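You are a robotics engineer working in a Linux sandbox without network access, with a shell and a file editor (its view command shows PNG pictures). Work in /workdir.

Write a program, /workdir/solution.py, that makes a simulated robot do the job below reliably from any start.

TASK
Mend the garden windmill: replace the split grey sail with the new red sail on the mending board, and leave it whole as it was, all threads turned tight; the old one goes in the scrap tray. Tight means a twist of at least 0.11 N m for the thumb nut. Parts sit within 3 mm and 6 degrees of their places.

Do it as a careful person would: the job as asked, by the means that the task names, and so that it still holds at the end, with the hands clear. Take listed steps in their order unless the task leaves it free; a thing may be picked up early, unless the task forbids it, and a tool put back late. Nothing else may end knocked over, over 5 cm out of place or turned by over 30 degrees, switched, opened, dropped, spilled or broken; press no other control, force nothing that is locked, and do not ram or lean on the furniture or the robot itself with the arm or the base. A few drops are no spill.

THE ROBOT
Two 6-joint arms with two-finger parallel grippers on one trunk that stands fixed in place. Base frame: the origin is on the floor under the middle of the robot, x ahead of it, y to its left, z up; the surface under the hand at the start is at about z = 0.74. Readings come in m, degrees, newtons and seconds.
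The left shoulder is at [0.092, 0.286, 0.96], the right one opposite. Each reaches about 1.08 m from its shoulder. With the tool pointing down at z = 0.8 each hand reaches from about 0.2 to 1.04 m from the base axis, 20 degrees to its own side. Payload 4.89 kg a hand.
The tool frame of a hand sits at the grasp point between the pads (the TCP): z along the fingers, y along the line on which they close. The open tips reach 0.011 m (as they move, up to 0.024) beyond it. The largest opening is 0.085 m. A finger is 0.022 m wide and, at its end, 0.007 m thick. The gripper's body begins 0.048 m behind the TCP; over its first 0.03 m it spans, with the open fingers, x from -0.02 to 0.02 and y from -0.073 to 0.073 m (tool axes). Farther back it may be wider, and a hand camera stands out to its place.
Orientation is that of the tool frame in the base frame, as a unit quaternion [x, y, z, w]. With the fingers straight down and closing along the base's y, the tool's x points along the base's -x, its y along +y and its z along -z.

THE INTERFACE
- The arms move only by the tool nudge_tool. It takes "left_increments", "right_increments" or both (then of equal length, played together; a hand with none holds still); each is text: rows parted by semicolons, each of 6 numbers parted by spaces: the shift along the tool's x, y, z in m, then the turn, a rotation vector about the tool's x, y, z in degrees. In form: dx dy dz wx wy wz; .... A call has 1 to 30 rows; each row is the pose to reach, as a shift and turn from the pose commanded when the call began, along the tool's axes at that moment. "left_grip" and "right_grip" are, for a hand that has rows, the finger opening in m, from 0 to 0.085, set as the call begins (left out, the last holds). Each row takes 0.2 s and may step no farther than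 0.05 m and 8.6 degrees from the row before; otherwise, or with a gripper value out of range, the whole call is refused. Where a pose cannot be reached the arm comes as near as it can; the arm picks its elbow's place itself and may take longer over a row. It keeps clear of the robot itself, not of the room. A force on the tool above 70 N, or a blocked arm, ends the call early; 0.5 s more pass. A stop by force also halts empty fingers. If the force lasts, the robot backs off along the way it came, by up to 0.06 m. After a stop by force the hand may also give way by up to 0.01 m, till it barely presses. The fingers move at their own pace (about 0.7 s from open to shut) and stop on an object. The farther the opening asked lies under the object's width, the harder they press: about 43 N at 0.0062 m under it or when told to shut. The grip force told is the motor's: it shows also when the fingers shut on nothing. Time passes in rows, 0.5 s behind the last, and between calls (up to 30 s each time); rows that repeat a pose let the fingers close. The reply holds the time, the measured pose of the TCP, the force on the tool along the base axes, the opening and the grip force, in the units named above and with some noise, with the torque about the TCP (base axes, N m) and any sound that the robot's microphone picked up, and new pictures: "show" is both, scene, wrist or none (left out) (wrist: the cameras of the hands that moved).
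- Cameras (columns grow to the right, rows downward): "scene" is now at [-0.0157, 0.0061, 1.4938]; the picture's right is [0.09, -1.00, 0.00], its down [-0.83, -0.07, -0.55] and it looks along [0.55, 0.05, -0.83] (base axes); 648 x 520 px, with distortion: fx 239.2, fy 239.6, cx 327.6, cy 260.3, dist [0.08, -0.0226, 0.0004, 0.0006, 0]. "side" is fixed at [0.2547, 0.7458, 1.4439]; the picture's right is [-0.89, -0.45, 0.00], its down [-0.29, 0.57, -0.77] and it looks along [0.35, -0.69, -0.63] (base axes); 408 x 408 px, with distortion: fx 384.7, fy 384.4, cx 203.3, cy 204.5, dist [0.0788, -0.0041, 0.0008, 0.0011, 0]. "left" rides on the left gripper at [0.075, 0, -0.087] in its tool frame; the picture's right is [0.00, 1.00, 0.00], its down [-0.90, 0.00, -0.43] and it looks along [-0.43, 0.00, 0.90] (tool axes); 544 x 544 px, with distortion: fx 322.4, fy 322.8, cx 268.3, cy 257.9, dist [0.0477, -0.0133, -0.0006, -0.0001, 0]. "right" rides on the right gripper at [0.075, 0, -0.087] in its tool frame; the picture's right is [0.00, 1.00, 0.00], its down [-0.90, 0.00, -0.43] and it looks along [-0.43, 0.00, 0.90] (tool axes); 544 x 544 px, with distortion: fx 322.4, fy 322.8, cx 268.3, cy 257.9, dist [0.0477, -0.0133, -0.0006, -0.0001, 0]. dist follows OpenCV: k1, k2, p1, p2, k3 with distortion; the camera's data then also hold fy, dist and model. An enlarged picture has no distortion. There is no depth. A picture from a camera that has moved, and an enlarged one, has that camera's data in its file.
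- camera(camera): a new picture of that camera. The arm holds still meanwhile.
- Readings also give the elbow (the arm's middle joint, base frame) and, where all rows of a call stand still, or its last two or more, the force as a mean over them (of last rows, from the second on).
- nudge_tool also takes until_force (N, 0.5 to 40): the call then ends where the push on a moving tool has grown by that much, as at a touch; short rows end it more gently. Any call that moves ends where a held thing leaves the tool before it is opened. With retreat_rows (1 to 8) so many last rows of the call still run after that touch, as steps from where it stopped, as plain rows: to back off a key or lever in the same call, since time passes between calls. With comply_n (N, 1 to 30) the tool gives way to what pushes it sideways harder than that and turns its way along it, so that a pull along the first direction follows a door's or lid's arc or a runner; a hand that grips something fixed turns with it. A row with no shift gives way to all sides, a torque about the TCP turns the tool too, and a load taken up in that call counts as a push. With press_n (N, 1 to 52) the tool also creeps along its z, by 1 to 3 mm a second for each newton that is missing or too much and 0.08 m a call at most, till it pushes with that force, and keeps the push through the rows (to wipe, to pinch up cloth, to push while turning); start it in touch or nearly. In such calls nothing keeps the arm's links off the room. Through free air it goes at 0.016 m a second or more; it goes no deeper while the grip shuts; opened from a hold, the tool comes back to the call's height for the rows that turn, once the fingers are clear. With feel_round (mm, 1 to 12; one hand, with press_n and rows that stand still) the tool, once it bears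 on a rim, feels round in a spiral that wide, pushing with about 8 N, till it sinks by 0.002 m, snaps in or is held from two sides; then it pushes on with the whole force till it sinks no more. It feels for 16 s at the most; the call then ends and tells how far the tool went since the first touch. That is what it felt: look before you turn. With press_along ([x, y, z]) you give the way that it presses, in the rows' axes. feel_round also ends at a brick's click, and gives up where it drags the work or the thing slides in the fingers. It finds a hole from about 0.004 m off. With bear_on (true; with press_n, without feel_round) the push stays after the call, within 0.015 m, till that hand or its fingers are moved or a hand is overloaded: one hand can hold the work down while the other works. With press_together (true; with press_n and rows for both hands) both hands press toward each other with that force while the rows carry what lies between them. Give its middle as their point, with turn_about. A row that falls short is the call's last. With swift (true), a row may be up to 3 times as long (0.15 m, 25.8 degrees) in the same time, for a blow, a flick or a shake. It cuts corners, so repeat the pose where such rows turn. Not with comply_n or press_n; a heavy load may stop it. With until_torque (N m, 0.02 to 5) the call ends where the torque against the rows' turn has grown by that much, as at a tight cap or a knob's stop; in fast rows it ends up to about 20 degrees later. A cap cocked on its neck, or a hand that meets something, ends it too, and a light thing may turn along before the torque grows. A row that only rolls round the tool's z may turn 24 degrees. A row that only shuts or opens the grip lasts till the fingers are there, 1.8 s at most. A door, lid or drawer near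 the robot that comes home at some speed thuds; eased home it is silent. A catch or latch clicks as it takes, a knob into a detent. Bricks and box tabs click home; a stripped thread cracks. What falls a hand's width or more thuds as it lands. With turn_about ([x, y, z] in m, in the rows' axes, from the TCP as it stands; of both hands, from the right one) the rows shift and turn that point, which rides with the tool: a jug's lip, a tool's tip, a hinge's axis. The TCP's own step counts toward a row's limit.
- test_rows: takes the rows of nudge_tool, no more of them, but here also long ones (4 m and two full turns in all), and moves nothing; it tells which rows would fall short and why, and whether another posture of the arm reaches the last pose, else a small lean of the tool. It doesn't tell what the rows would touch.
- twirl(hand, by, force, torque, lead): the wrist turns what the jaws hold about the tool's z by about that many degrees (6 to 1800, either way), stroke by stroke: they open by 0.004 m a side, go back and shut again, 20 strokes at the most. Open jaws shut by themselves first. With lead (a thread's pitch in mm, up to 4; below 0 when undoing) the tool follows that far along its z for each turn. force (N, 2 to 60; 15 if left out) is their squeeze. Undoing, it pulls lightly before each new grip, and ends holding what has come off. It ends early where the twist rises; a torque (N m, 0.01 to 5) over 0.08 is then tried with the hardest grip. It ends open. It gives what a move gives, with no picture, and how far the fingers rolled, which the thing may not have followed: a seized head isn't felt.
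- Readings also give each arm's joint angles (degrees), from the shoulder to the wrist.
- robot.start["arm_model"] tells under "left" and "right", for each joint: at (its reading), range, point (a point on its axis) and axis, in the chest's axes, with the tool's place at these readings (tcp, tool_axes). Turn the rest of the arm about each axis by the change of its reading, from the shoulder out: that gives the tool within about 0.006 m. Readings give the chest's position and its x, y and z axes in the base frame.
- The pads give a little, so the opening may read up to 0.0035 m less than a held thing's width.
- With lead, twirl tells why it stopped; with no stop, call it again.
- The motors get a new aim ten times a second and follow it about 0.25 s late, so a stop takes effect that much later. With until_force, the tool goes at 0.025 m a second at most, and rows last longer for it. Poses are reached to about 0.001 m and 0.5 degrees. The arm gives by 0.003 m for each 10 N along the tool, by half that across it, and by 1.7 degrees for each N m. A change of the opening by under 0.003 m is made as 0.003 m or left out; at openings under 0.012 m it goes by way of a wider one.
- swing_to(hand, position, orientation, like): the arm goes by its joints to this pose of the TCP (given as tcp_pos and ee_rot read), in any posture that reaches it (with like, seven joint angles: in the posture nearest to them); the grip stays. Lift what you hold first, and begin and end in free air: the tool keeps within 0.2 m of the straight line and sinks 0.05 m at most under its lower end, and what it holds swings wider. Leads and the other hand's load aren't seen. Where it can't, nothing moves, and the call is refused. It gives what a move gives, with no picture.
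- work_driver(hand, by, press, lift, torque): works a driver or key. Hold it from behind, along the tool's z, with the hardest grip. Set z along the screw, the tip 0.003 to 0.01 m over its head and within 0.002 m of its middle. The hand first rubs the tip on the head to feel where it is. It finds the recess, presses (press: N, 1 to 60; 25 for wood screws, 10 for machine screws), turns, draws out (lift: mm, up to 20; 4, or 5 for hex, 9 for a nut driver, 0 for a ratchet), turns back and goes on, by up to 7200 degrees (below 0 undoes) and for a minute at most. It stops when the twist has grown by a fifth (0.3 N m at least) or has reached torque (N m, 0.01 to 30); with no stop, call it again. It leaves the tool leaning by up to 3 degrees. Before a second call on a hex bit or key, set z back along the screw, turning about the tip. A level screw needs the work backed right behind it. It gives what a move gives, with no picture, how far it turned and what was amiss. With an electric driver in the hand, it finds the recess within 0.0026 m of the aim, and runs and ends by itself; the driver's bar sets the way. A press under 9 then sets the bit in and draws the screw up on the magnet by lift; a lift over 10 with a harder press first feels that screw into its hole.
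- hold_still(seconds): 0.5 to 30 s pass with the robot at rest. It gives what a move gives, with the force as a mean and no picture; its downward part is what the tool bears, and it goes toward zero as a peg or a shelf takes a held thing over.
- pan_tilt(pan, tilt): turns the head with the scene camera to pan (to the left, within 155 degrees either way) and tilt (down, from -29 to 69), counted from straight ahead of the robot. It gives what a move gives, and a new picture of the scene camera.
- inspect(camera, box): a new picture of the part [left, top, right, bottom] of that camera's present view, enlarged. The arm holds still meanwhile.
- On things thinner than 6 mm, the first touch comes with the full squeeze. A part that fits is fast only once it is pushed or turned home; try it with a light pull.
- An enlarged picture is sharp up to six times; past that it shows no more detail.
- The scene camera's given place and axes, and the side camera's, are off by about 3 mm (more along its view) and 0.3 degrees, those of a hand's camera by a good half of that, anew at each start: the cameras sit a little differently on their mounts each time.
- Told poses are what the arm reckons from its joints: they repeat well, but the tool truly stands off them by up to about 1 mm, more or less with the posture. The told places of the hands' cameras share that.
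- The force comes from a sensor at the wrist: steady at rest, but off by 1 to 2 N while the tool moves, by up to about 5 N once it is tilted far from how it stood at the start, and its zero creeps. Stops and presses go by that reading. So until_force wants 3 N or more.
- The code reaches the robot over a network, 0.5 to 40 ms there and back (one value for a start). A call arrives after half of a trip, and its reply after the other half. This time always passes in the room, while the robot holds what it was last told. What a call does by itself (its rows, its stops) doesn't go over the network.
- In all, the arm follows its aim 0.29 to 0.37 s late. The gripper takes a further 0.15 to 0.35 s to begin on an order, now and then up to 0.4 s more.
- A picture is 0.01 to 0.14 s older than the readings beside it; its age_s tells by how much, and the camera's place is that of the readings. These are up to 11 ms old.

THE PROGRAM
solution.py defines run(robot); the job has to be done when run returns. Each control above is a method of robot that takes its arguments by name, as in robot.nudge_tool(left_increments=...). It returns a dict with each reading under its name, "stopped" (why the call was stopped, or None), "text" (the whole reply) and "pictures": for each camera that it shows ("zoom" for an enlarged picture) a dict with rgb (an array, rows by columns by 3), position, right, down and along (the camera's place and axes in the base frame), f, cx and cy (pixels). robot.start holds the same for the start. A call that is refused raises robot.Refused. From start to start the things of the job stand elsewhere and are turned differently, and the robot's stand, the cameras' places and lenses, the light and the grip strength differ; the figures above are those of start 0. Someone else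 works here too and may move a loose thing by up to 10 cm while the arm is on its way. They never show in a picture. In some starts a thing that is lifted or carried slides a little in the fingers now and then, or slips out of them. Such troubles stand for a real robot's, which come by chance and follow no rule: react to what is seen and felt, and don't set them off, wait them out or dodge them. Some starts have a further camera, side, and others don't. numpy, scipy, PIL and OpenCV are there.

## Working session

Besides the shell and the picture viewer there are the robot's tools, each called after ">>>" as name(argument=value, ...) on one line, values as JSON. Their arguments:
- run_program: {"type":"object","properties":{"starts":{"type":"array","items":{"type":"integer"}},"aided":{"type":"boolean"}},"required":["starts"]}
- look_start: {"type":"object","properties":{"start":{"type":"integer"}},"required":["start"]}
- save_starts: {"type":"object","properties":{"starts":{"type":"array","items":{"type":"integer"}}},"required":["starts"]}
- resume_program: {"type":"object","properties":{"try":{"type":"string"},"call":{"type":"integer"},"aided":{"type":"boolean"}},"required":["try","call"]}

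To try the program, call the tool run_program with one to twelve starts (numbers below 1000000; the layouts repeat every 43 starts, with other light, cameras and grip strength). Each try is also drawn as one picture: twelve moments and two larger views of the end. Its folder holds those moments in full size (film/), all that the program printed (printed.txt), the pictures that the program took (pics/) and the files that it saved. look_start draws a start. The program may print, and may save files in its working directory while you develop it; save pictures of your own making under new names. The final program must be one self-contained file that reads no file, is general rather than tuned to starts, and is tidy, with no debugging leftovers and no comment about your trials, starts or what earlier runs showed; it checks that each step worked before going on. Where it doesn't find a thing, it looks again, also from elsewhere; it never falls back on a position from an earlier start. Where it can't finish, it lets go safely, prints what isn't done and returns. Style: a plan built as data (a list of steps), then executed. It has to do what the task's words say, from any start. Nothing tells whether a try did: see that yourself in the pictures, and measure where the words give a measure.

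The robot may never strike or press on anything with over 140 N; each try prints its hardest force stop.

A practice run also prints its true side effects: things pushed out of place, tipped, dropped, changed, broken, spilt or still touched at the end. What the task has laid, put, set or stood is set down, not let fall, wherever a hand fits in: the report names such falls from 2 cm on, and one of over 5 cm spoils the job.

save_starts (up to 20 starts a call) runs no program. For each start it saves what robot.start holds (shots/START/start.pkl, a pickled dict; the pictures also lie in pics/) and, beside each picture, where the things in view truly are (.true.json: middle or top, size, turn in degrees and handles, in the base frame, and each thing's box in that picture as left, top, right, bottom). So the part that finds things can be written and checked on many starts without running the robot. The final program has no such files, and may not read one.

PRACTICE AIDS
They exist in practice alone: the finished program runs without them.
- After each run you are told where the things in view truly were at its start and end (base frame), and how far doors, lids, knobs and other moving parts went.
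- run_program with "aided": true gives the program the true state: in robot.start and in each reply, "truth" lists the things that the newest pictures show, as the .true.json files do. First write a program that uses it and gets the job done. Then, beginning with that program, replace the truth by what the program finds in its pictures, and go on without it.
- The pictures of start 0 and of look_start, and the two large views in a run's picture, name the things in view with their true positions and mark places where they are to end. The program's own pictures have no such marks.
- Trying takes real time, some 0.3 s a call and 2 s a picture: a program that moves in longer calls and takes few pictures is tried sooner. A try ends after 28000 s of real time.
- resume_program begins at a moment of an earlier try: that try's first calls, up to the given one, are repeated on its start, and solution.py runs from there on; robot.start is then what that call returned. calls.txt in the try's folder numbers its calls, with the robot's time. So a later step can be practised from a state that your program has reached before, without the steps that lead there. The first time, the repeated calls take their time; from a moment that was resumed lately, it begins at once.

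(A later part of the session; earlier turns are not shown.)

```bash
cd /workdir && cat src/50_bench.py
```

```text
# ---------------------------------------------------------------- what is on the bench, and how to look for it

SEEN = 0.5  # the least agreement with which a thing counts as seen

# Ways to look at a point: yaw from the arm's own direction, and pitch.
ALL_ROUND = [(-75, 0), (0, 25), (75, 0), (-45, 10), (45, 10)]
TWO_SIDES = [(-60, 0), (60, 0), (0, 15), (0, -25)]
FROM_ABOVE = [(0, 0), (0, -25), (60, 0), (-60, 0)]


class Bench:
    """Keeps the poses of all things, moves the hands safely among them and finds them in pictures."""

    def __init__(self, robot):
        self.robot = robot
        self.arms = {side: Arm(robot, side) for side in ("left", "right")}
        self.scene = Camera(robot, "scene")
        self.hub, self.stake = Thing("windmill", HUB), Thing("stake", STAKE)
        self.board, self.surroundings = Thing("board", BOARD), Thing("surroundings", SURROUNDINGS)
        self.tray = Thing("scrap tray", TRAY, FIXTURE._replace(period=180))
        self.parts = {"nut": Thing("thumb nut", NUT, NUT_KIND, shift(z=39 * MM)),
                      "bead": Thing("green bead", BEAD, BEAD_KIND, shift(z=25 * MM)),
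                      "disc": Thing("yellow disc", DISC, DISC_KIND, shift(z=13 * MM)),
                      "old sail": Thing("split grey sail", GREY_SAIL, SAIL, sail_seat(0)),
                      "new sail": Thing("new red sail", RED_SAIL, SAIL, sail_seat(0))}
        others = [Thing("sail", shape, SAIL) for shape in (WHITE_SAIL, RED_SAIL, WHITE_SAIL)]
        self.things = [self.hub, self.stake, self.board, self.surroundings, self.tray, *self.parts.values(), *others]
        self.hub.local = np.eye(4)
        for quarter, sail in enumerate([self.parts["old sail"], *others]):
            sail.settle(sail_seat(quarter, SAIL_DROOP), self.hub)
        for name in ("nut", "bead", "disc"):
            self.parts[name].settle(self.parts[name].seat, self.hub)

    def windmill(self, with_sails):
        """The shape of the hub with what it carries now. The sails sit loosely, so exact fits leave them out."""
        pieces, blinds = [(HUB, np.eye(4))], []
        for thing in self.things:
            if thing.carrier is self.hub:
                (pieces if with_sails or thing.kind is not SAIL else blinds).append((thing.shape, thing.local))
        return assembled(pieces, blinds)

    def lying(self, besides=None):
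        """The things whose places are known and that no hand holds, without one thing and what it carries."""
        return [thing for thing in self.things
                if not (thing.lost or thing.carrier and (thing.carrier is not self.hub or self.hub.lost))
                and thing is not besides and (besides is None or thing.carrier is not besides)]

    def room(self, shape, pose, besides=None):
        things = self.lying(besides)
        if besides is not None and self.surroundings in things:
            if SURROUNDINGS.clearance(carry(inverse(self.surroundings.pose), besides.middle)) < 0.04:
                things.remove(self.surroundings)
        return min(room_between(shape, pose, thing.shape, thing.pose) for thing in things)

    # ---- moving about

    def raised(self, arm, tool):
        """The same pose, at least so high that the hand and its load clear everything on the board."""
        lowest = underside(arm.hand(), tool)
        if arm.load:
            lowest = min(lowest, underside(arm.load.shape, tool @ arm.load.local))
        return shift(z=max(0.0, self.ceiling - lowest)) @ tool

    @property
    def ceiling(self):
        return TABLE + 0.15 if self.hub.lost else self.hub.pose[2, 3] + STUD_TOP + 22 * MM

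    def travel(self, arm, target, grip=None, alone=True):
        """Goes up, across and down; when it is to work alone, the other arm first gets out of the way."""
        if alone:
            self.park(*(other for other in self.arms.values() if other is not arm))
        stops = [stop for stop, end in ((self.raised(arm, arm.pose), arm.pose), (self.raised(arm, target), target))
                 if distance(stop, end) > 2 * MM]
        arm.go(*stops, target, grip=grip)

    def park(self, *arms):
        for arm in arms:
            if distance(arm.pose, arm.home) > 0.02:
                self.travel(arm, arm.home, alone=False)

    # ---- taking pictures

    def screens(self, subject):
        fixed = (self.board, self.surroundings)
        return [(thing.shape, thing.pose) for thing in self.lying(subject) if thing not in fixed]

    def snap(self, arm, subject, point, size):
        """A view from a hand as it stands."""
        held = [(other.load.shape, other.load.pose) for other in self.arms.values() if other.load not in (None, subject)]
        hands = [(other.hand(whole=other is not arm), other.pose) for other in self.arms.values()]
        return arm.camera.enlarge(arm.pose @ arm.mount, point, size, self.screens(subject) + held + hands)

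    def look_round(self, arm, subject, point, size, angles, count):
        """Views of a point from the first so many of the angles that the arm can reach."""
        outward, views = unit((point - arm.pivots[0]) * (1, 1, 0)), []
        for yaw, pitch in angles:
            tool = tool_down(heading(outward) + yaw, pitch)
            eye = tool @ arm.mount
            for far, back in itertools.product(max(0.19, 1.15 * size) * np.array([1.0, 1.3]), (0.0, 0.03, 0.06, 0.09)):
                aside = 0.4 * far * eye[:3, 0] * bool(arm.load)
                pose = moved_to(tool, point - far * eye[:3, 2] - place(eye) - back * outward + aside)
                if arm.solve(pose) is not None and underside(arm.hand(), pose) > self.ceiling - 0.045 \
                        and self.room(arm.hand(), pose) > 0.02:
                    self.travel(arm, pose, grip=None if arm.load else 0.085)
                    views.append(self.snap(arm, subject, point, size))
                    break
            if len(views) == count:
                break
        return views

    def nearest_arm(self, point):
        return min(self.arms.values(), key=lambda arm: np.linalg.norm(point - arm.pivots[0]) - 0.1 * (arm.side == "right"))

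    def overviews(self, thing):
        """Wide views to search for a thing, each with the middle and the radius of its ground."""
        self.park(*self.arms.values())
        ground = place(self.board.pose)
        last = ground if thing.local is None else np.r_[thing.middle[:2], ground[2]]
        for centre, size in [(ground, 0.68)] if thing.local is None else [(last, 0.3), (ground, 0.68)]:
            view = self.scene.enlarge(camera_pose(self.scene.lens), centre, size, self.screens(thing))
            yield view, centre, 0.68 * size
        for centre in [last] + [carry(self.board.pose, (0, y, 0)) for y in (-0.25, 0.0, 0.25)]:
            for angles in ((0, -25), (60, 0)):
                for view in self.look_round(self.nearest_arm(centre), thing, centre, 0.3, [angles], 1):
                    yield view, centre, 0.2

    # ---- finding things

    def recognise(self, thing, shape, views, centre, radius, held=FREE):
        """The likeliest poses of a thing that lies about a centre, each with its agreement, the best first."""
        found = []
        for rough in scan(thing.kind, shape, views[0], centre, radius):
            if np.mean(views[0].shows(carry(rough, shape.points[::8]))) < 0.4:
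                continue
            pose = fit(shape, rough, views[:1], max(4.0, shape.size / 16 / MM), held)
            if len(views) > 1:
                pose = fit(shape, pose, views, 8, held)
            apart = all(room_between(shape, pose, other, at) > -6 * MM
                        for other, at in self.screens(thing) if other is not HUB)
            found.append((agreement(shape, pose, views) * apart, pose))
            if len(found) == 8:
                break
        return sorted(found, key=lambda entry: -entry[0])

    def find_windmill(self):
        """Finds the windmill roughly from the head, and the board from the way its stake lies."""
        self.park(*self.arms.values())
        shape = self.windmill(with_sails=True)
        level, held = (TABLE + 0.048, LEVEL) if self.board.lost else (underside(HUB, self.hub.pose), FLAT)
        for pan_tilt in (None, (0, 52), (25, 52), (-25, 52)):
            if pan_tilt:
                self.scene.lens = self.robot.pan_tilt(pan=pan_tilt[0], tilt=pan_tilt[1])["pictures"]["scene"]
            eye = camera_pose(self.scene.lens)
            centre = place(eye) + eye[:3, 2] * (level - eye[2, 3]) / eye[2, 2]
            view = self.scene.enlarge(eye, centre, 0.75, ())
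            share, pose = (self.recognise(self.hub, shape, [view], centre, 0.45, held) or [(0, None)])[0]
            if share > 0.7:
                self.hub.settle(pose)
                view.screens = [(shape, pose)]
                stakes = [moved_to(turn(Z, yaw), place(pose) - HUB_HEIGHT * Z) for yaw in np.arange(0, 360, 1.5)]
                stake = max(stakes, key=lambda stake: np.mean(view.match(view.edges_of(STAKE, stake), 4 * MM)[1]))
                self.stake.settle(fit(STAKE, stake, [view], 5, held=[0, 1] + FLAT))
                if self.board.lost:
                    self.board.settle(self.stake.pose)
                    self.surroundings.settle(self.stake.pose)
                return
        raise Trouble("the windmill is not to be seen")

    def calibrate(self, side):
        """Views the windmill from three sides, which shows where a hand's camera truly sits.

        The left hand's view of the room then counts, and the other cameras are made to agree with it.
        """
        arm = self.arms[side]
        views = self.look_round(arm, self.hub, carry(self.hub.pose, 0.03 * Z), 0.125, ALL_ROUND, 3)
        shape = self.windmill(with_sails=False)
        pose = fit(self.windmill(with_sails=True), self.hub.pose, views, 16, LEVEL)
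        before = [view.pose for view in views]
        pose = fit(shape, pose, views, 6, LEVEL, calibrate=True)
        if len(views) < 3 or agreement(shape, pose, views) < SEEN:
            self.hub.lose()
            raise Trouble("the %s camera does not show the windmill clearly" % side)
        arm.camera.offset += place(inverse(before[0]) @ views[0].pose)
        moved = place(pose) - place(self.hub.pose)
        if side == "left":
            self.scene.bias += moved
            self.hub.settle(pose)
            for thing in (self.stake, self.board, self.surroundings):
                thing.settle(shift(*moved) @ thing.pose)
        else:
            arm.camera.bias -= moved * (1 if np.linalg.norm(moved) < 6 * MM else Z)
            arm.rest()

    def locate(self, thing):
        """Searches for a loose thing from afar, then measures its pose from two sides.

        A part that was lost over its seat may have fallen into it, so that is looked at first.
        """
        held = FLAT if thing is self.tray else FREE
        fallen = thing.local is not None and thing is not self.tray
        if fallen and self.off_seat(thing) < 0.03:
            seat = carry(self.hub.pose @ thing.seat, thing.shape.middle)
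            if self.confirm(thing, seat + 0.008 * Z, held):
                return
        for view, centre, radius in self.overviews(thing):
            tried = []
            for level in (centre, centre + 0.07 * Z) if fallen else (centre,):
                for share, rough in self.recognise(thing, thing.shape, [view], level, radius, held):
                    eye, middle = place(view.pose), carry(rough, thing.shape.middle)
                    point = eye + (middle - eye) * (level[2] + 0.01 - eye[2]) / (middle[2] - eye[2])
                    if share > 0.7 and len(tried) < 3 and all(np.linalg.norm(point - old) > 0.03 for old in tried):
                        tried.append(point)
                        if self.confirm(thing, point, held):
                            return
        raise Trouble("the %s is not to be seen" % thing.name)

    def off_seat(self, thing):
        """How far a part's middle is from the upright line through its seat."""
        return np.linalg.norm((thing.middle - carry(self.hub.pose @ thing.seat, thing.shape.middle))[:2])

    def confirm(self, thing, point, held):
        views = self.look_round(self.nearest_arm(point), thing, point, thing.shape.size + 0.06, TWO_SIDES, 2)
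        found = self.recognise(thing, thing.shape, views, point - 0.01 * Z, 0.04, held) if len(views) == 2 else []
        if found and found[0][0] > SEEN:
            thing.settle(thing.righted(found[0][1]))
            if thing.seat is not None and self.off_seat(thing) < 4 * MM and thing.middle[2] > self.hub.pose[2, 3] - 0.01:
                thing.settle(thing.pose, self.hub)
        return not thing.lost

    def recheck(self, arm, thing):
        """Looks whether a thing still lies where it did, and follows a small shift."""
        shape = self.windmill(with_sails=False) if thing is self.hub else thing.shape
        view = self.snap(arm, thing, carry(thing.pose, shape.middle), shape.size + 0.02)
        pose = thing.pose
        for widest in (3, 10):
            pose = fit(self.windmill(with_sails=True) if thing is self.hub else shape, pose, [view], widest, FLAT)
            pose = fit(shape, pose, [view], 1.5, FLAT)
            if agreement(shape, pose, [view]) > SEEN:
                thing.settle(pose)
                return view
        thing.lose()
        raise Trouble("the %s is no longer where it was" % thing.name)

    def peek(self, arm, thing, tool):
        """Rechecks a thing from a pose near tool in which the hand's load does not hide it."""
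        aside = 0.035 + 0.3 * thing.shape.size
        for (ahead, more), side in itertools.product(((0.06, 0), (0.02, 0.015), (-0.02, 0.025), (-0.06, 0.03)), (1, -1)):
            level = tool_down(heading(-tool[:3, 0]))
            pose = self.raised(arm, moved_to(tool, thing.middle - level[:3, :3] @ (ahead, side * (aside + more), 0)))
            pose = shift(z=0.9 * max(0.0, thing.shape.size - 0.13)) @ pose
            if arm.solve(pose) is not None and self.room(arm.hand(), pose) > 0.012:
                self.travel(arm, pose)
                self.recheck(arm, thing)
                return

    def measure(self, arm, thing, widest):
        """Measures a thing that may have sunk or tipped by widest (mm); tells if it could."""
        view = self.snap(arm, thing, thing.middle, thing.shape.size + 0.025)
        pose = fit(thing.shape, thing.pose, [view], widest)
        seen = agreement(thing.shape, pose, [view]) > SEEN
        if seen:
            thing.settle(pose, thing.carrier)
        return seen

    def see_held(self, thing, arm=None):
        """Measures how a thing sits in the fingers, by its own hand's camera or another's; tells if it could."""
        view = self.snap(arm or thing.carrier, thing, thing.middle, thing.shape.size + 0.025)
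        share, pose = fit_held(thing.shape, thing.pose, thing.carrier.pose, view)
        if share > SEEN:
            thing.settle(pose, thing.carrier)
        return share > SEEN
```

```bash
cd /workdir && cat src/60_hands.py
```

```text
# ---------------------------------------------------------------- taking things and putting them down

STANDOFF = 45 * MM    # from how far the open fingers come
FIRM_REACH = 60 * MM  # how far from its peg a sail may be held to be pushed home
MOST_LEAN = 62        # degrees that the fingers may be from pointing down
SHOVE_GAP = 10 * MM   # the opening with which the fingers push a thing

# Where a thing may go: poses on a host, how deep it sinks in there, and whether it is a close fit.
Spot = namedtuple("Spot", "host poses depth fitted most_lean")

# Free places on the board to both sides of the stake, in mm.
PLACES = [(90, 170), (-85, 180), (90, 250), (-85, 260), (-105, 10), (115, 10), (-30, -270), (-30, -150)]

# Sideways tries, in mm, for a part that does not drop in at once.
FUMBLES = [(0, 0), (0, 0), (0.7, 0), (-0.7, 0), (0, 0.7), (0, -0.7), (1.4, 0), (-1.4, 0),
           (0.9, 0.9), (-0.9, -0.9), (0.9, -0.9), (-0.9, 0.9)]


def opened(grip):
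    return hand_shape(round((grip.width + grip.play) / MM))


def shut(grip):
    return hand_shape(round(grip.width / MM) + 2)


def backed(tool, by=STANDOFF):
    return tool @ shift(z=-by)


class Hands(Bench):
    """Plans grips, and takes things from one place to another."""

    def aside(self, thing, attitudes, height=3):
        """Places on the board, other than where a thing is now, for it to lie in one of these attitudes."""
        here = carry(inverse(self.board.pose), thing.middle)[:2] / MM
        poses = [laid(thing.shape, turn(Z, yaw) @ attitude, np.array([x, y, height]) * MM)
                 for x, y in PLACES if math.dist((x, y), here) > 20
                 for yaw in range(0, 360, 90) for attitude in attitudes]
        return Spot(self.board, poses, 10 * MM, False, MOST_LEAN)

    def scrap(self, thing):
        places = ((0, 0), (0, 18), (0, -18), (12, 22), (-12, 22), (12, -22), (-12, -22))
        poses = [laid(thing.shape, turn(Z, yaw) @ rest, np.array([x, y, 4]) * MM)
                 for rest, in thing.kind.rests for x, y in places for yaw in (0, 180)]
        return Spot(self.tray, poses, 28 * MM, False, 50)

    def seat(self, thing):
        if thing.kind is SAIL:
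            return Spot(self.hub, [thing.seat], 18 * MM, True, 50)
        poses = [turn(Z, yaw) @ thing.seat for yaw in range(0, 360, 45)]
        return Spot(self.hub, poses, STUD_TOP - thing.seat[2, 3], True, 50)

    # ---- planning

    def grip_cost(self, arm, thing, pose, grip, most_lean=MOST_LEAN):
        """How awkward a grip is for a thing at a pose; infinite where the hand has no room or no reach."""
        tool = pose @ grip.pose
        if lean(tool) > most_lean:
            return math.inf
        room = math.inf
        for shape, at in ((shut(grip), tool), *((opened(grip), backed(tool, by)) for by in (0, 0.02, STANDOFF))):
            room = min(room, self.room(shape, at, thing))
            if room < 1 * MM:
                return math.inf
        above = shift(z=max(0.0, self.ceiling + 0.05 - tool[2, 3])) @ tool
        if any(arm.solve(at) is None for at in (tool, backed(tool), above)):
            return math.inf
        return (lean(tool) / 25) ** 2 + (max(0.0, 3.5 - room / MM) / 2) ** 2

    def berth(self, arm, thing, grip, spot):
        """The cost and the pose on its host of the best place in a spot, for a thing held so."""
        best = (math.inf, None)
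        if spot.fitted and np.linalg.norm(place(grip.pose)) > FIRM_REACH:
            return best
        for rank, local in enumerate(spot.poses):
            pose = spot.host.pose @ local
            roll = angle_between((pose @ grip.pose)[:3, 0], arm.pose[:3, 0] if arm.load else arm.home[:3, 0])
            cost = roll / 400 + 0.04 * rank * (not spot.fitted)
            if cost > best[0] or lean(pose @ grip.pose) > spot.most_lean:
                continue
            if not spot.fitted:
                room = min(self.room(thing.shape, shift(z=up * MM) @ pose, thing) for up in (12, 30, 48, 66))
                if room < 5 * MM:
                    continue
                cost += max(0.0, 10 - room / MM) / 5
            cost += self.grip_cost(arm, thing, pose, grip, spot.most_lean)
            best = min(best, (cost, local), key=lambda entry: entry[0])
        return best

    @staticmethod
    def sound_grips(thing, pose):
        """The grips from above, for a thing at a pose, whose fingers touch it only where they should."""
        for grip in sorted(thing.kind.grips, key=lambda grip: grip.cost + (lean(pose @ grip.pose) / 25) ** 2):
            if lean(pose @ grip.pose) < MOST_LEAN and room_between(shut(grip), grip.pose, thing.shape, np.eye(4)) > 0 \
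                    and room_between(opened(grip), backed(grip.pose, 0.02), thing.shape, np.eye(4)) > 2 * MM:
                yield grip

    def direct_grip(self, arm, thing, spot):
        """The best grip with which one arm can both take a thing and put it in a spot, or None."""
        choices = []
        for grip in self.sound_grips(thing, thing.pose):
            if any(lean(spot.host.pose @ local @ grip.pose) < spot.most_lean for local in spot.poses):
                cost = grip.cost + self.grip_cost(arm, thing, thing.pose, grip)
                cost += self.berth(arm, thing, grip, spot)[0] if cost < math.inf else 0
                roll = angle_between((thing.pose @ grip.pose)[:3, 0], arm.home[:3, 0])
                if cost < math.inf:
                    choices.append((cost + roll / 1000, grip))
                if len(choices) == 12:
                    break
        return min(choices, key=lambda entry: entry[0])[1] if choices else None

    def meeting(self, giver, giving, taker, taking, thing):
        """A pose of a thing in the air at which one hand can take it from the other, or None."""
        one, other = giving.pose[:3, 2], taking.pose[:3, 2]
        ways = ((shut(giving), giving.pose, opened(taking), taking.pose), (opened(giving), giving.pose, shut(taking), taking.pose))
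        if not 65 < angle_between(one, other) < 155 or any(
                room_between(still, at, moving, backed(to, by)) < 4 * MM
                for way in ways for still, at, moving, to in (way, way[2:] + way[:2]) for by in (0, 0.02)):
            return None
        across, up = unit(one - other) * (1 if giver.side == "right" else -1), -unit(one + other)
        attitude = inverse(frame([np.cross(across, up), across, up], (place(giving.pose) + place(taking.pose)) / 2))
        for (x, y), yaw, tip in itertools.product(((-0.06, -0.16), (-0.12, -0.05), (-0.12, 0.1)), (0, 25, -25), (0, -20, 20)):
            pose = moved_to(turn(Z, yaw) @ turn(Y, tip), carry(self.board.pose, (x, y, 0.21))) @ attitude
            if all(arm.solve(at) is not None and self.room(opened(grip), at, thing) > 0.02
                   for arm, grip in ((giver, giving), (taker, taking))
                   for at in (pose @ grip.pose, backed(pose @ grip.pose, 0.08))):
                return pose
        return None

    def relay(self, giver, taker, thing, spot):
        """Grips for both hands, and a meeting pose, for a thing that no hand can turn far enough alone."""
        givings = [(grip.cost + self.grip_cost(giver, thing, thing.pose, grip), grip)
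                   for grip in self.sound_grips(thing, thing.pose)]
        takings = [(grip.cost + self.berth(taker, thing, grip, spot)[0], grip)
                   for grip in itertools.islice(self.sound_grips(thing, spot.host.pose @ spot.poses[0]), 60)]
        pairs = [(a + b + (angle_between(giving.pose[:3, 2], taking.pose[:3, 2]) / 60 - 1.5) ** 2, giving, taking)
                 for a, giving in givings for b, taking in takings if a + b < math.inf]
        for _, giving, taking in sorted(pairs, key=lambda entry: entry[0]):
            pose = self.meeting(giver, giving, taker, taking, thing)
            if pose is not None:
                return giving, taking, pose
        return None

    def pushing_pose(self, arm, thing, push):
        """The pose from which the fingers can push a thing by a vector, staying on the board, or None."""
        steps = [shift(*share * push) for share in np.linspace(0, 1, 6)]
        rooms = [self.room(thing.shape, shift(z=3 * MM) @ step @ thing.pose, thing) for step in steps]
        before, after = (np.abs(carry(inverse(self.board.pose) @ steps[k], thing.middle)[:2]) for k in (0, -1))
        if min(rooms) < min(rooms[0], 1 * MM) - 0.5 * MM or np.any(after > np.maximum(before + 2 * MM, (0.13, 0.3))):
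            return None
        hand, floor = hand_shape(round(SHOVE_GAP / MM)), underside(thing.shape, thing.pose)
        height = carry(thing.pose, thing.shape.corners)[:, 2].max() - floor
        levels = [floor + up * MM for up in (3, 15, 23) if up * MM < height - 4 * MM]
        for pitch, level, yaw in itertools.product((0, -35, -55), levels, (0, 180, 90, -90, 45, -45, 135, -135)):
            tool = tool_down(heading(push) + yaw, pitch)
            tool = moved_to(tool, thing.middle - carry(tool, tip_reach(SHOVE_GAP) * Z))
            tool = shift(z=level - underside(hand, tool)) @ tool
            while room_between(hand, tool, thing.shape, thing.pose) < 3 * MM:
                tool = shift(*-3 * MM * unit(push)) @ tool
            path = [tool, backed(tool), *(step @ tool for step in steps[1:]), backed(steps[-1] @ tool)]
            path += [self.raised(arm, path[1]), self.raised(arm, path[-1])]
            if all(self.room(hand, at, thing) > 1.5 * MM for at in path) \
                    and all(arm.solve(at) is not None for at in path):
                return tool
        return None

    # ---- doing

    def reach(self, arm, tool):
        """Brings the open fingers round a thing, from the standoff."""
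        arm.go(backed(tool, 22 * MM), pace=15 * MM)
        if arm.feel(tool, pace=4 * MM, force=6):
            raise Trouble("the %s fingers met something" % arm.side)

    def seize(self, arm, thing, grip):
        self.reach(arm, thing.pose @ grip.pose)
        arm.grasp(grip.width)
        arm.load = thing
        thing.settle(arm.pose @ inverse(grip.pose), arm)

    def release(self, arm, host=None):
        """Opens the fingers and draws them back."""
        thing, arm.load = arm.load, None
        if thing.carrier is arm:
            thing.settle(thing.pose, host)
        arm.set_gap(arm.width + NARROW)
        arm.go(backed(arm.aim), pace=12 * MM)

    def loosen(self, arm, thing, host):
        """Begins to lift a gripped thing off its host, which must stay down.

        A sail that droops in a socket is wedged there, so it is levelled first.
        """
        pose, start = thing.pose, arm.aim
        socketed = thing.kind is SAIL and angle_between(pose[:3, 2], Z) < 5.5
        for more in (0.7, 2.0, -0.5):
            tilt = (SAIL_DROOP + more) * socketed
            level = about(carry(pose, -9 * MM * Z), turn(pose[:3, 1], -tilt)) @ start
            if host is None:
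                arm.play([level] * 2)
                return
            if not arm.tug(*(shift(z=up * MM) @ level for up in (0, 4, 10))):
                return
        self.release(arm, host)
        raise Trouble("the %s does not come free" % thing.name)

    def pick(self, arm, thing, grip):
        host = thing.carrier
        self.travel(arm, backed(thing.pose @ grip.pose), grip.width + grip.play)
        self.recheck(arm, host or thing)
        thing.lose()  # till it is gripped, for a grip that misses may shift it
        self.seize(arm, thing, grip)
        clear = max(0.04, self.seat(thing).depth + 0.012) + arm.aim[2, 3]
        self.loosen(arm, thing, host)
        arm.go(shift(z=clear - arm.aim[2, 3]) @ arm.aim, pace=8 * MM)
        self.see_held(thing)

    def hand_over(self, giver, taker, thing, giving, taking, pose):
        self.pick(giver, thing, giving)
        self.travel(giver, pose @ inverse(thing.local))
        self.travel(taker, backed(pose @ taking.pose, 0.07), taking.width + taking.play, alone=False)
        if not self.see_held(thing, taker):
            raise Trouble("the %s hand cannot make out the %s" % (taker.side, thing.name))
        self.seize(taker, thing, taking)
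        self.release(giver)
        self.see_held(thing)

    def pick_for(self, arms, thing, spot):
        """Picks a thing up with the first of the arms that can then put it in a spot; tells whether one could."""
        for arm in arms:
            grip = self.direct_grip(arm, thing, spot)
            if grip:
                self.pick(arm, thing, grip)
                return True
        return False

    def shove(self, thing):
        """Pushes a loose thing to where it is much easier to grip; tells whether there was such a place."""
        arm = self.nearest_arm(thing.middle)
        grips = list(itertools.islice(self.sound_grips(thing, thing.pose), 60))

        def awkwardness(push):
            return min([20.0] + [grip.cost + self.grip_cost(arm, thing, shift(*push) @ thing.pose, grip) for grip in grips])

        limit = awkwardness(np.zeros(3)) - 2
        pushes = [length * carry(turn(Z, yaw), self.board.pose[:3, 0])
                  for length in (0.04, 0.08) for yaw in range(0, 360, 30) if limit > 1]
        costs = [awkwardness(push) + 20 * np.linalg.norm(push) for push in pushes]
        for cost, push in sorted(zip(costs, pushes), key=lambda entry: entry[0]):
            tool = self.pushing_pose(arm, thing, push) if cost < limit else None
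            if tool is not None:
                thing.lose()
                self.travel(arm, backed(tool), SHOVE_GAP)
                self.reach(arm, tool)
                arm.feel(shift(*push) @ tool, pace=3 * MM, force=6)
                arm.go(shift(*-4 * MM * unit(push)) @ arm.aim, backed(arm.aim), pace=12 * MM)
                return True
        return False

    def take(self, thing, spot, side):
        """Gets a thing into a hand so that it can go to a spot: the named hand if that will do.

        A sail that lies awkwardly is passed from hand to hand. Failing that, a thing is first pushed into the open
        or laid down anew.
        """
        arms = sorted(self.arms.values(), key=lambda arm: arm.side != side)
        for _ in range(4):
            if thing.lost:
                self.locate(thing)
            if self.pick_for(arms, thing, spot):
                return
            for giver, taker in (arms, arms[::-1]) if thing.kind is SAIL else ():
                plan = self.relay(giver, taker, thing, spot)
                if plan:
                    self.hand_over(giver, taker, thing, *plan)
                    return
            if thing.carrier is None and self.shove(thing):
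                continue
            if not any(self.pick_for(arms, thing, self.aside(thing, rest)) for rest in thing.kind.rests):
                break
            self.set_down(thing)
            thing.lose()
        thing.lose()
        raise Trouble("no hand can take hold of the %s" % thing.name)

    def held_berth(self, thing, spot):
        arm = thing.carrier
        return self.berth(arm, thing, Grip(inverse(thing.local), arm.width, NARROW, 0), spot)[1]

    def lower(self, thing, spot):
        """Takes a held thing to a spot and lowers it till it rests there; the fingers stay shut."""
        arm, goal = thing.carrier, self.held_berth(thing, spot)
        if goal is None:
            raise Trouble("there is no room for the %s on the %s" % (thing.name, spot.host.name))

        def tool(height, x=0.0, y=0.0):
            return shift(z=height) @ spot.host.pose @ goal @ shift(x * MM, y * MM) @ inverse(thing.local)

        def down():
            return arm.pose[2, 3] - tool(0)[2, 3] < (3 if spot.fitted and thing.kind is SAIL else 8) * MM

        if spot.host is not self.board:
            self.peek(arm, spot.host, tool(spot.depth))
        self.travel(arm, tool(spot.depth + 12 * MM))
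        for x, y in FUMBLES if spot.fitted else FUMBLES[:1]:
            if not self.see_held(thing) and spot.fitted:
                raise Trouble("the %s cannot be made out in the fingers" % thing.name)
            arm.go(tool(spot.depth + 3 * MM, x, y), pace=8 * MM, trust=0)
            if not arm.feel(tool(-18 * MM, x, y), pace=(1.5 if spot.fitted else 2.5) * MM):
                raise Trouble("the %s found nothing to rest on" % thing.name)
            if spot.fitted and thing.kind is not SAIL and not down():
                arm.feel_round()
            if down():
                return
            arm.trim(1.0)
            arm.go(tool(spot.depth + 12 * MM, x, y), pace=8 * MM, trust=0)
        raise Trouble("the %s does not go down into its place" % thing.name)

    def set_down(self, thing):
        """Lays a held thing on the board in the best rest that its grip allows, or else as it hangs."""
        arm = thing.carrier
        spots = [self.aside(thing, rest) for rest in thing.kind.rests]
        spots.append(self.aside(thing, [tool_down(0) @ thing.local], height=12))
        self.lower(thing, next((spot for spot in spots if self.held_berth(thing, spot) is not None), spots[0]))
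        self.release(arm)

    def fetch(self, thing, spot, side):
        """Sees to it that a hand holds a thing in a way that suits a spot."""
        if isinstance(thing.carrier, Arm) and not (self.see_held(thing) and self.held_berth(thing, spot) is not None):
            self.set_down(thing)
            thing.lose()
        if not isinstance(thing.carrier, Arm):
            self.take(thing, spot, side)
        return thing.carrier
```

```bash
cd /workdir && cat src/70_job.py; cat build.py; cat dev/x_drop.py; cat dev/base2.py; cat dev/ed.py
```

```text
# ---------------------------------------------------------------- the steps of the job

STROKE = 225  # degrees for each turn of the wrist: a whole number of the nut's flats
SNUG, TIGHT = 0.06, 0.165  # N m; the task asks for 0.11 at the least


class Job(Hands):
    """Each step begins from what is known now, so it can be tried again after a trouble."""

    def survey(self):
        if self.hub.lost:
            self.find_windmill()

    def reach_nut(self, arm, way):
        """Brings the open fingers round the nut on its stud, with the wrist wound up to turn it one way."""
        nut = self.parts["nut"]
        nut.local = turn(Z, heading(nut.local[:3, 0])) @ shift(z=nut.local[2, 3])
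        level = [grip for grip in nut.kind.grips if lean(grip.pose) < 1 and grip.cost == 0]

        def best():
            return max(level, key=lambda grip: arm.roll_left(nut.pose @ grip.pose, way))

        self.travel(arm, backed(nut.pose @ best().pose), level[0].width + WIDE)
        view = self.recheck(arm, self.hub)
        poses = [fit(NUT, nut.pose @ turn(Z, yaw), [view], 3, held=[0, 1] + LEVEL) for yaw in (0, 15, -15)]
        pose = max(poses, key=lambda pose: agreement(NUT, pose, [view]))
        if agreement(NUT, pose, [view]) < SEEN:
            nut.lose()
            raise Trouble("the nut is not on its stud")
        nut.settle(pose, self.hub)
        grip = best()
        arm.go(backed(nut.pose @ grip.pose))
        self.reach(arm, nut.pose @ grip.pose)
        return grip

    def turn_nut(self, arm, degrees, **options):
        """Turns the gripped nut, following its thread."""
        nut, start = self.parts["nut"], arm.joints[5]
        stopped = arm.stroke(place(self.hub.pose), degrees, THREAD_PITCH * degrees / 360, **options)
        if nut.carrier is self.hub:
            turned = math.copysign(arm.joints[5] - start, degrees)
            nut.local = shift(z=THREAD_PITCH * turned / 360) @ turn(Z, turned) @ nut.local
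        return stopped

    @staticmethod
    def nut_holds(arm, *pulls):
        arm.rest()
        return arm.tug(*(shift(z=pull * MM) @ arm.aim for pull in pulls))

    def undo_nut(self, side):
        arm, nut = self.arms[side], self.parts["nut"]
        if nut.lost:
            self.locate(nut)
        if nut.carrier is not self.hub:
            return
        grip = self.reach_nut(arm, 1)
        for _ in range(16):
            arm.grasp(grip.width)
            self.turn_nut(arm, STROKE)
            if nut.local[2, 3] > STUD_TOP - 2.2 * MM and not self.nut_holds(arm, 3.5, 7):
                arm.load = nut
                nut.settle(shift(z=7 * MM) @ nut.pose, arm)
                arm.go(shift(z=12 * MM) @ arm.aim)
                return
            arm.set_gap(grip.width + WIDE)
            arm.stroke(place(self.hub.pose), -STROKE)
        raise Trouble("the nut does not come off")

    def set_aside(self, name, side):
        thing = self.parts[name]
        if isinstance(thing.carrier, Arm):
            self.see_held(thing)
        else:
            self.take(thing, self.aside(thing, [UPRIGHT]), side)
        arm = thing.carrier
        self.set_down(thing)
        self.recheck(arm, thing)

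    def discard(self, name, side):
        thing = self.parts[name]
        if self.tray.lost:
            self.locate(self.tray)
        if thing.lost:
            self.locate(thing)
        if not self.in_tray(thing):
            arm = self.fetch(thing, self.scrap(thing), side)
            self.lower(thing, self.scrap(thing))
            self.release(arm)
            self.travel(arm, shift(z=0.08) @ arm.pose, grip=0.085)
            self.see_in_tray(arm, thing)

    def see_in_tray(self, arm, thing):
        self.recheck(arm, self.tray)
        if not (self.measure(arm, thing, 12) and self.in_tray(thing)):
            thing.lose()
            raise Trouble("the %s is not to be seen in the tray" % thing.name)

    def in_tray(self, thing):
        corners = carry(inverse(self.tray.pose) @ thing.pose, thing.shape.corners)
        return thing.carrier is None and np.all(np.abs(corners[:, :2]) < (0.085, 0.06))

    def mount(self, name, side):
        thing = self.parts[name]
        if thing.lost:
            self.locate(thing)
        if not self.in_place(thing):
            arm = self.fetch(thing, self.seat(thing), side)
            self.lower(thing, self.seat(thing))
            self.release(arm)
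            self.recheck(arm, self.hub)
            if not (self.measure(arm, thing, 5) and self.in_place(thing)):
                thing.lose()
                raise Trouble("the %s is not to be seen in its place" % thing.name)
        thing.settle(self.hub.pose @ (sail_seat(0, SAIL_DROOP) if thing.kind is SAIL else thing.seat), self.hub)

    def in_place(self, thing):
        if isinstance(thing.carrier, Arm):
            return False
        off = inverse(self.hub.pose @ thing.seat) @ thing.pose
        if thing.kind is SAIL:
            point, askew = np.zeros(3), np.linalg.norm(rotation_vector(off))
        else:
            point, askew = thing.shape.middle, abs(wrapped(angle_between(off[:3, 2], Z), 180))
        return np.linalg.norm(carry(off, point) - point) < 3 * MM and askew < 6

    def start_nut(self, side):
        """Sets the nut on the stud's tip and turns it till its thread has caught."""
        nut = self.parts["nut"]
        if nut.lost:
            self.locate(nut)
        if nut.carrier is self.hub and angle_between(nut.pose[:3, 2], Z) < 8:
            return
        poses = [turn(Z, yaw) @ shift(z=STUD_TOP - 1 * MM) for yaw in range(0, 360, 45)]
        arm = self.fetch(nut, Spot(self.hub, poses, 1 * MM, True, 10), side)
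        wound = max(poses, key=lambda pose: arm.roll_left(self.hub.pose @ pose @ inverse(nut.local), -1))
        self.lower(nut, Spot(self.hub, [wound], 1 * MM, True, 12))
        arm.play([shift(z=-0.7 * MM) @ arm.aim] * 2)
        self.turn_nut(arm, -280)
        if not self.nut_holds(arm, 3):
            raise Trouble("the nut's thread has not caught")
        self.release(arm, self.hub)

    def tighten_nut(self, side):
        """Runs the nut down, then turns it on by small steps; the twist counts against that of the open hand."""
        arm = self.arms[side]
        if self.parts["nut"].carrier is not self.hub:
            self.start_nut(side)
        grip = self.reach_nut(arm, -1)
        wound, idle, twist = arm.joints[5], arm.moment[2], 0.0
        for _ in range(20):
            arm.grasp(grip.width)
            if twist > SNUG or self.turn_nut(arm, -STROKE, pace=12.0, until_torque=SNUG):
                for step in range(16):
                    self.turn_nut(arm, -3)
                    twist = arm.moment[2] - idle
                    if twist > TIGHT or (step > 1 and twist < SNUG / 2):
                        break
            strained = arm.moment[2]
            arm.set_gap(grip.width + WIDE)
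            idle = arm.moment[2]
            if twist > TIGHT and strained - idle > TIGHT - 0.02:
                arm.go(backed(arm.aim), pace=12 * MM)
                return
            arm.stroke(place(self.hub.pose), 45 * ((abs(arm.joints[5] - wound) + 5) // 45))
        raise Trouble("the nut does not get tight")

    def check_windmill(self, side):
        """Goes round the windmill till the parts that show from above are seen in their places."""
        arm, unseen = self.arms[side], [self.parts[name] for name in ("new sail", "disc", "nut")]
        for angles in TWO_SIDES + ALL_ROUND:
            if self.look_round(arm, self.hub, carry(self.hub.pose, (0.03, 0, 0.02)), 0.17, [angles], 1):
                self.recheck(arm, self.hub)
                unseen = [thing for thing in unseen if not (self.measure(arm, thing, 4) and self.in_place(thing))]
            if not unseen:
                return
        raise Trouble("the %s is not to be seen in its place" % unseen[0].name)

    def check_tray(self, name, side):
        arm, thing = self.arms[side], self.parts[name]
        self.discard(name, side)
        self.look_round(arm, thing, thing.middle, 0.19, FROM_ABOVE, 1)
        self.see_in_tray(arm, thing)

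    def clear_hands(self):
        for arm in self.arms.values():
            if arm.load:
                self.set_down(arm.load)
        self.park(*self.arms.values())

    def recover(self):
        """After a trouble, opens any fingers that carry nothing, and draws them back."""
        for arm in self.arms.values():
            arm.rest()
            if not arm.load and distance(arm.pose, arm.home) > 0.02:
                arm.aim = arm.pose.copy()
                arm.set_gap(max(arm.gap, arm.width) + NARROW)
                arm.play([backed(arm.aim, by) for by in (0.01, 0.02, 0.03, 0.03)])
        self.survey()


# ---------------------------------------------------------------- the plan

PLAN = [
    ("find the windmill", Job.survey),
    ("calibrate the left camera", Job.calibrate, "left"),
    ("calibrate the right camera", Job.calibrate, "right"),
    ("undo the thumb nut", Job.undo_nut, "left"),
    ("set the thumb nut aside", Job.set_aside, "nut", "left"),
    ("set the green bead aside", Job.set_aside, "bead", "left"),
    ("set the yellow disc aside", Job.set_aside, "disc", "left"),
    ("put the split sail in the scrap tray", Job.discard, "old sail", "right"),
    ("fit the new sail", Job.mount, "new sail", "right"),
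    ("put the yellow disc back", Job.mount, "disc", "left"),
    ("put the green bead back", Job.mount, "bead", "left"),
    ("start the thumb nut on its thread", Job.start_nut, "left"),
    ("turn the thumb nut tight", Job.tighten_nut, "left"),
    ("see that the windmill is whole", Job.check_windmill, "left"),
    ("see that the split sail lies in the tray", Job.check_tray, "old sail", "right"),
    ("clear the hands", Job.clear_hands),
]
TRIES = 5


def perform(job, title, step, *details):
    """Carries out one step of the plan, trying again after a trouble; tells whether it worked."""
    for attempt in range(TRIES):
        try:
            if attempt:
                job.recover()
            step(job, *details)
            return True
        except Exception as trouble:
            print("%s: %s" % (title, trouble))
    return False


def run(robot):
    job = Job(robot)
    for number, entry in enumerate(PLAN):
        if not perform(job, *entry):
            perform(job, "let go", Job.clear_hands)
            print("Not done: " + "; ".join(title for title, *_ in PLAN[number:]))
            return
    print("The windmill is mended.")
"""build.py [clean | dev [until TITLE] [resume RUN TITLE] [extra FILE]]"""
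import sys,glob,pickle,numpy as np
a=sys.argv[1:]
src=''.join(open(f).read() for f in sorted(glob.glob('/workdir/src/*.py')))
if a and a[0]=='dev':
    if 'extra' in a: src+=open(a[a.index('extra')+1]).read()
    src+=open('/workdir/dev/tail.py').read()
    if 'until' in a: src+='\nUNTIL=%r\n'%a[a.index('until')+1]
    if 'resume' in a:
        run,title=a[a.index('resume')+1:a.index('resume')+3]
        st=[s for s in pickle.load(open(f'/workdir/runs/{run}/states.pkl','rb')) if s['after']==title][-1]
        n=int(run.split('start')[1])%43
        st['arm_model']=pickle.load(open(f'/workdir/shots/{n}/start.pkl','rb'))['arm_model']
        def plain(x):
            if isinstance(x,np.ndarray): return x.tolist()
            if isinstance(x,(list,tuple)): return [plain(y) for y in x]
            if isinstance(x,dict): return {k:plain(v) for k,v in x.items()}
            return x.item() if isinstance(x,np.generic) else x
        src+='\nRESUME=%r\n'%plain(st); print('resume call',st['call'])
open('/workdir/solution.py','w').write(src); compile(src,'solution.py','exec')

# ======== dev: forced drops
_D = dict(rng=None, steps=None, now=None)
_perform = perform
def perform(job, title, step, *details):
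    if _D["rng"] is None:
        _D["rng"] = np.random.default_rng(int(job.robot.start["pictures"]["scene"]["rgb"][::40, ::40].sum()))
        _D["steps"] = [PLAN[k][0] for k in _D["rng"].choice(range(4, 12), 3, replace=False)]
    _D["now"] = title if title in _D["steps"] else None
    return _perform(job, title, step, *details)
_go = Arm.go
def _godrop(self, *targets, **k):
    if self.load and _D["now"] and distance(self.aim, targets[-1]) > 0.05 and (_D["rng"].uniform() < 0.6 or _D["now"].startswith("set")):
        _D["now"] = None
        rows = [row for a, b in zip((self.aim,) + targets, targets) for row in self.leg(a, b, 45 * MM)]
        cut = int(_D["rng"].integers(1, max(2, len(rows) - 2))); load, self.load = self.load, None
        self.play(rows[:cut]); self.play(rows[cut:cut + 2] + rows[cut:cut + 2][-1:], self.gap + 0.008); self.set_gap(max(0, self.width - 0.0065))
        self.load = load; _log("FORCED DROP", load.name, place(self.pose) * 1e3); print("drop", load.name)
        self.mind_load()
    return _go(self, *targets, **k)
Arm.go = _godrop
exec(open('dev/lib.py').read())
import json
class R:
    def __init__(s,n): s.start=pickle.load(open(f'shots/{n}/start.pkl','rb'))
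def things(n):
    T=[]
    for f in glob.glob(f'shots/{n}/pics/*.true.json'): T+=json.load(open(f))['things']
    return T
def setup(n):
    j=Job(R(n)); T=things(n); get=lambda name:[t for t in T if t['name']==name]
    hub=np.array(get('windmill hub')[0]['centre'])
    j.hub.settle(shift(*hub[:2],0.812)@turn(Z,-135))
    for t in (j.stake,j.board,j.surroundings): t.settle(shift(*hub[:2],0.752))
    t=get('scrap tray')[0]; j.tray.settle(shift(*t['centre'][:2],0.752)@turn(Z,t['yaw']))
    for a in j.arms.values(): a.pose=a.home.copy()
    return j,[t for t in get('red sail') if t['centre'][2]<0.8][0]
def desc(g): return 'tip %s z %s y %s w%.0f+%.0f'%(np.round(carry(g.pose,tip_reach(g.width)*Z)*1e3),np.round(g.pose[:3,2],1),np.round(g.pose[:3,1],1),g.width*1e3,g.play*1e3)
def plan(j,th,spot,side):
    t=time.time(); arms=sorted(j.arms.values(),key=lambda a:a.side!=side)
    for a in arms:
        g=j.direct_grip(a,th,spot)
        if g:
            T=th.pose@g.pose; c,b=j.berth(a,th,g,spot); G=spot.host.pose@b@g.pose
            return '%s %s yaw %.0f lean %.0f cost %.1f -> yaw %.0f lean %.0f cost %.1f (%.1fs)'%(a.side,desc(g),heading(-T[:3,0]),lean(T),j.grip_cost(a,th,th.pose,g),heading(-G[:3,0]),lean(G),c,time.time()-t)
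    for gv,tk in (arms,arms[::-1]):
        p=j.relay(gv,tk,th,spot)
        if p: return 'RELAY %s %s lean %.0f | %s | meet %s leans %.0f (%.1fs)'%(gv.side,desc(p[0]),lean(th.pose@p[0].pose),desc(p[1]),np.round(place(p[2]),2),lean(p[2]@p[0].pose),time.time()-t)
    return 'NONE (%.1fs)'%(time.time()-t)

from PIL import Image
def load(run,no):
    calls=[int(l.split()[0]) for l in open(f'runs/{run}/calls.txt') if l.strip().endswith('inspect')]
    files=sorted(glob.glob(f'runs/{run}/pics/*_zoom.png'),key=lambda f:int(os.path.basename(f).split('_')[0]))
    f=files[calls.index(no)-len(calls)]; d=json.load(open(f[:-4]+'.json')); d['rgb']=np.array(Image.open(f).convert('RGB')); return d

def mock_take(j,th,spot,side):
    """runs Hands.take with imaginary moves"""
    out=[]; t=time.time()
    def pick(arm,thing,g):
        T=thing.pose@g.pose; out.append('%s %s lean %.0f'%(arm.side[0],desc(g).split(' z ')[0]+' w%.0f+%.0f'%(g.width*1e3,g.play*1e3),lean(T)))
        arm.pose=T; arm.load=thing; arm.width=g.width; thing.settle(thing.pose,arm)
    def lower(thing,sp):
        b=j.held_berth(thing,sp); arm=thing.carrier; arm.pose=shift(z=-.002)@sp.host.pose@b@inverse(thing.local); out.append('down %s lean %.0f'%(Rotation.from_matrix(b[:3,:3]).as_euler('ZYX',degrees=True).round(),lean(arm.pose)))
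    def release(arm,host=None): th=arm.load; th.settle(th.pose); arm.load=None; arm.pose=arm.home.copy()
    def over(gv,tk,thing,a,b,pose): out.append('RELAY %s %s lean %.0f -> %s'%(gv.side[0],desc(a).split(' z ')[0]+' w%.0f'%(a.width*1e3),lean(thing.pose@a.pose),desc(b).split(' z ')[0]))
    def locate(thing):
        P=thing.pose
        if thing.kind is SAIL and P[2,2]>0.9: P=laid(thing.shape,turn(Z,heading(P[:3,0]))@turn(Y,12)@turn(X,-32),np.r_[thing.middle[:2],0.752])
        thing.settle(P)
    class Done(Exception): pass
    def travel(arm,T,*a,**k): out.append('SHOVE %s lean %.0f from %s'%(arm.side[0],lean(T),(carry(inverse(j.board.pose),place(T))[:2]*1e3).round()))
    def feel(T,**k):
        mv=place(T)-place(j._tool); out.append('by %s'%(mv*1e3).round()); th.local=shift(*mv*0.9)@th.pose
    def reach(arm,T): j._tool=T
    j.travel,j.reach,j.recheck=travel,reach,lambda *a:None
    for a in j.arms.values(): a.feel=feel; a.set_gap=a.go=lambda *x,**k:None
    j.pick,j.lower,j.release,j.hand_over,j.locate=pick,lower,release,over,locate
    try: j.take(th,spot,side)
    except Trouble: out.append('FAIL')
    for a in j.arms.values(): a.load=None; a.pose=a.home.copy()
    return '; '.join(out)+' (%.0fs)'%(time.time()-t)

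def restore(run,k=-1,title=None):
    n=int(run.split('start')[1])%43; j=Job(R(n)); S=pickle.load(open(f'runs/{run}/states.pkl','rb'))
    st=[s for s in S if title is None or s['after']==title][k]
    for i,t in enumerate(j.things):
        c,l,t.lost=st[t.name+str(i)]; t.local=l; t.carrier=j.hub if c=='windmill' else j.arms.get(c)
    for a in j.arms.values(): a.pose=a.home.copy()
    return j
def sub(f,a,b,n=1):
    f='/workdir/src/'+f; s=open(f).read(); assert s.count(a)==n,(f,a,s.count(a)); open(f,'w').write(s.replace(a,b))
def between(f,a,b,new):
    f='/workdir/src/'+f; s=open(f).read(); i=s.index(a); j=s.index(b,i) if b else len(s); open(f,'w').write(s[:i]+new+s[j:])
```

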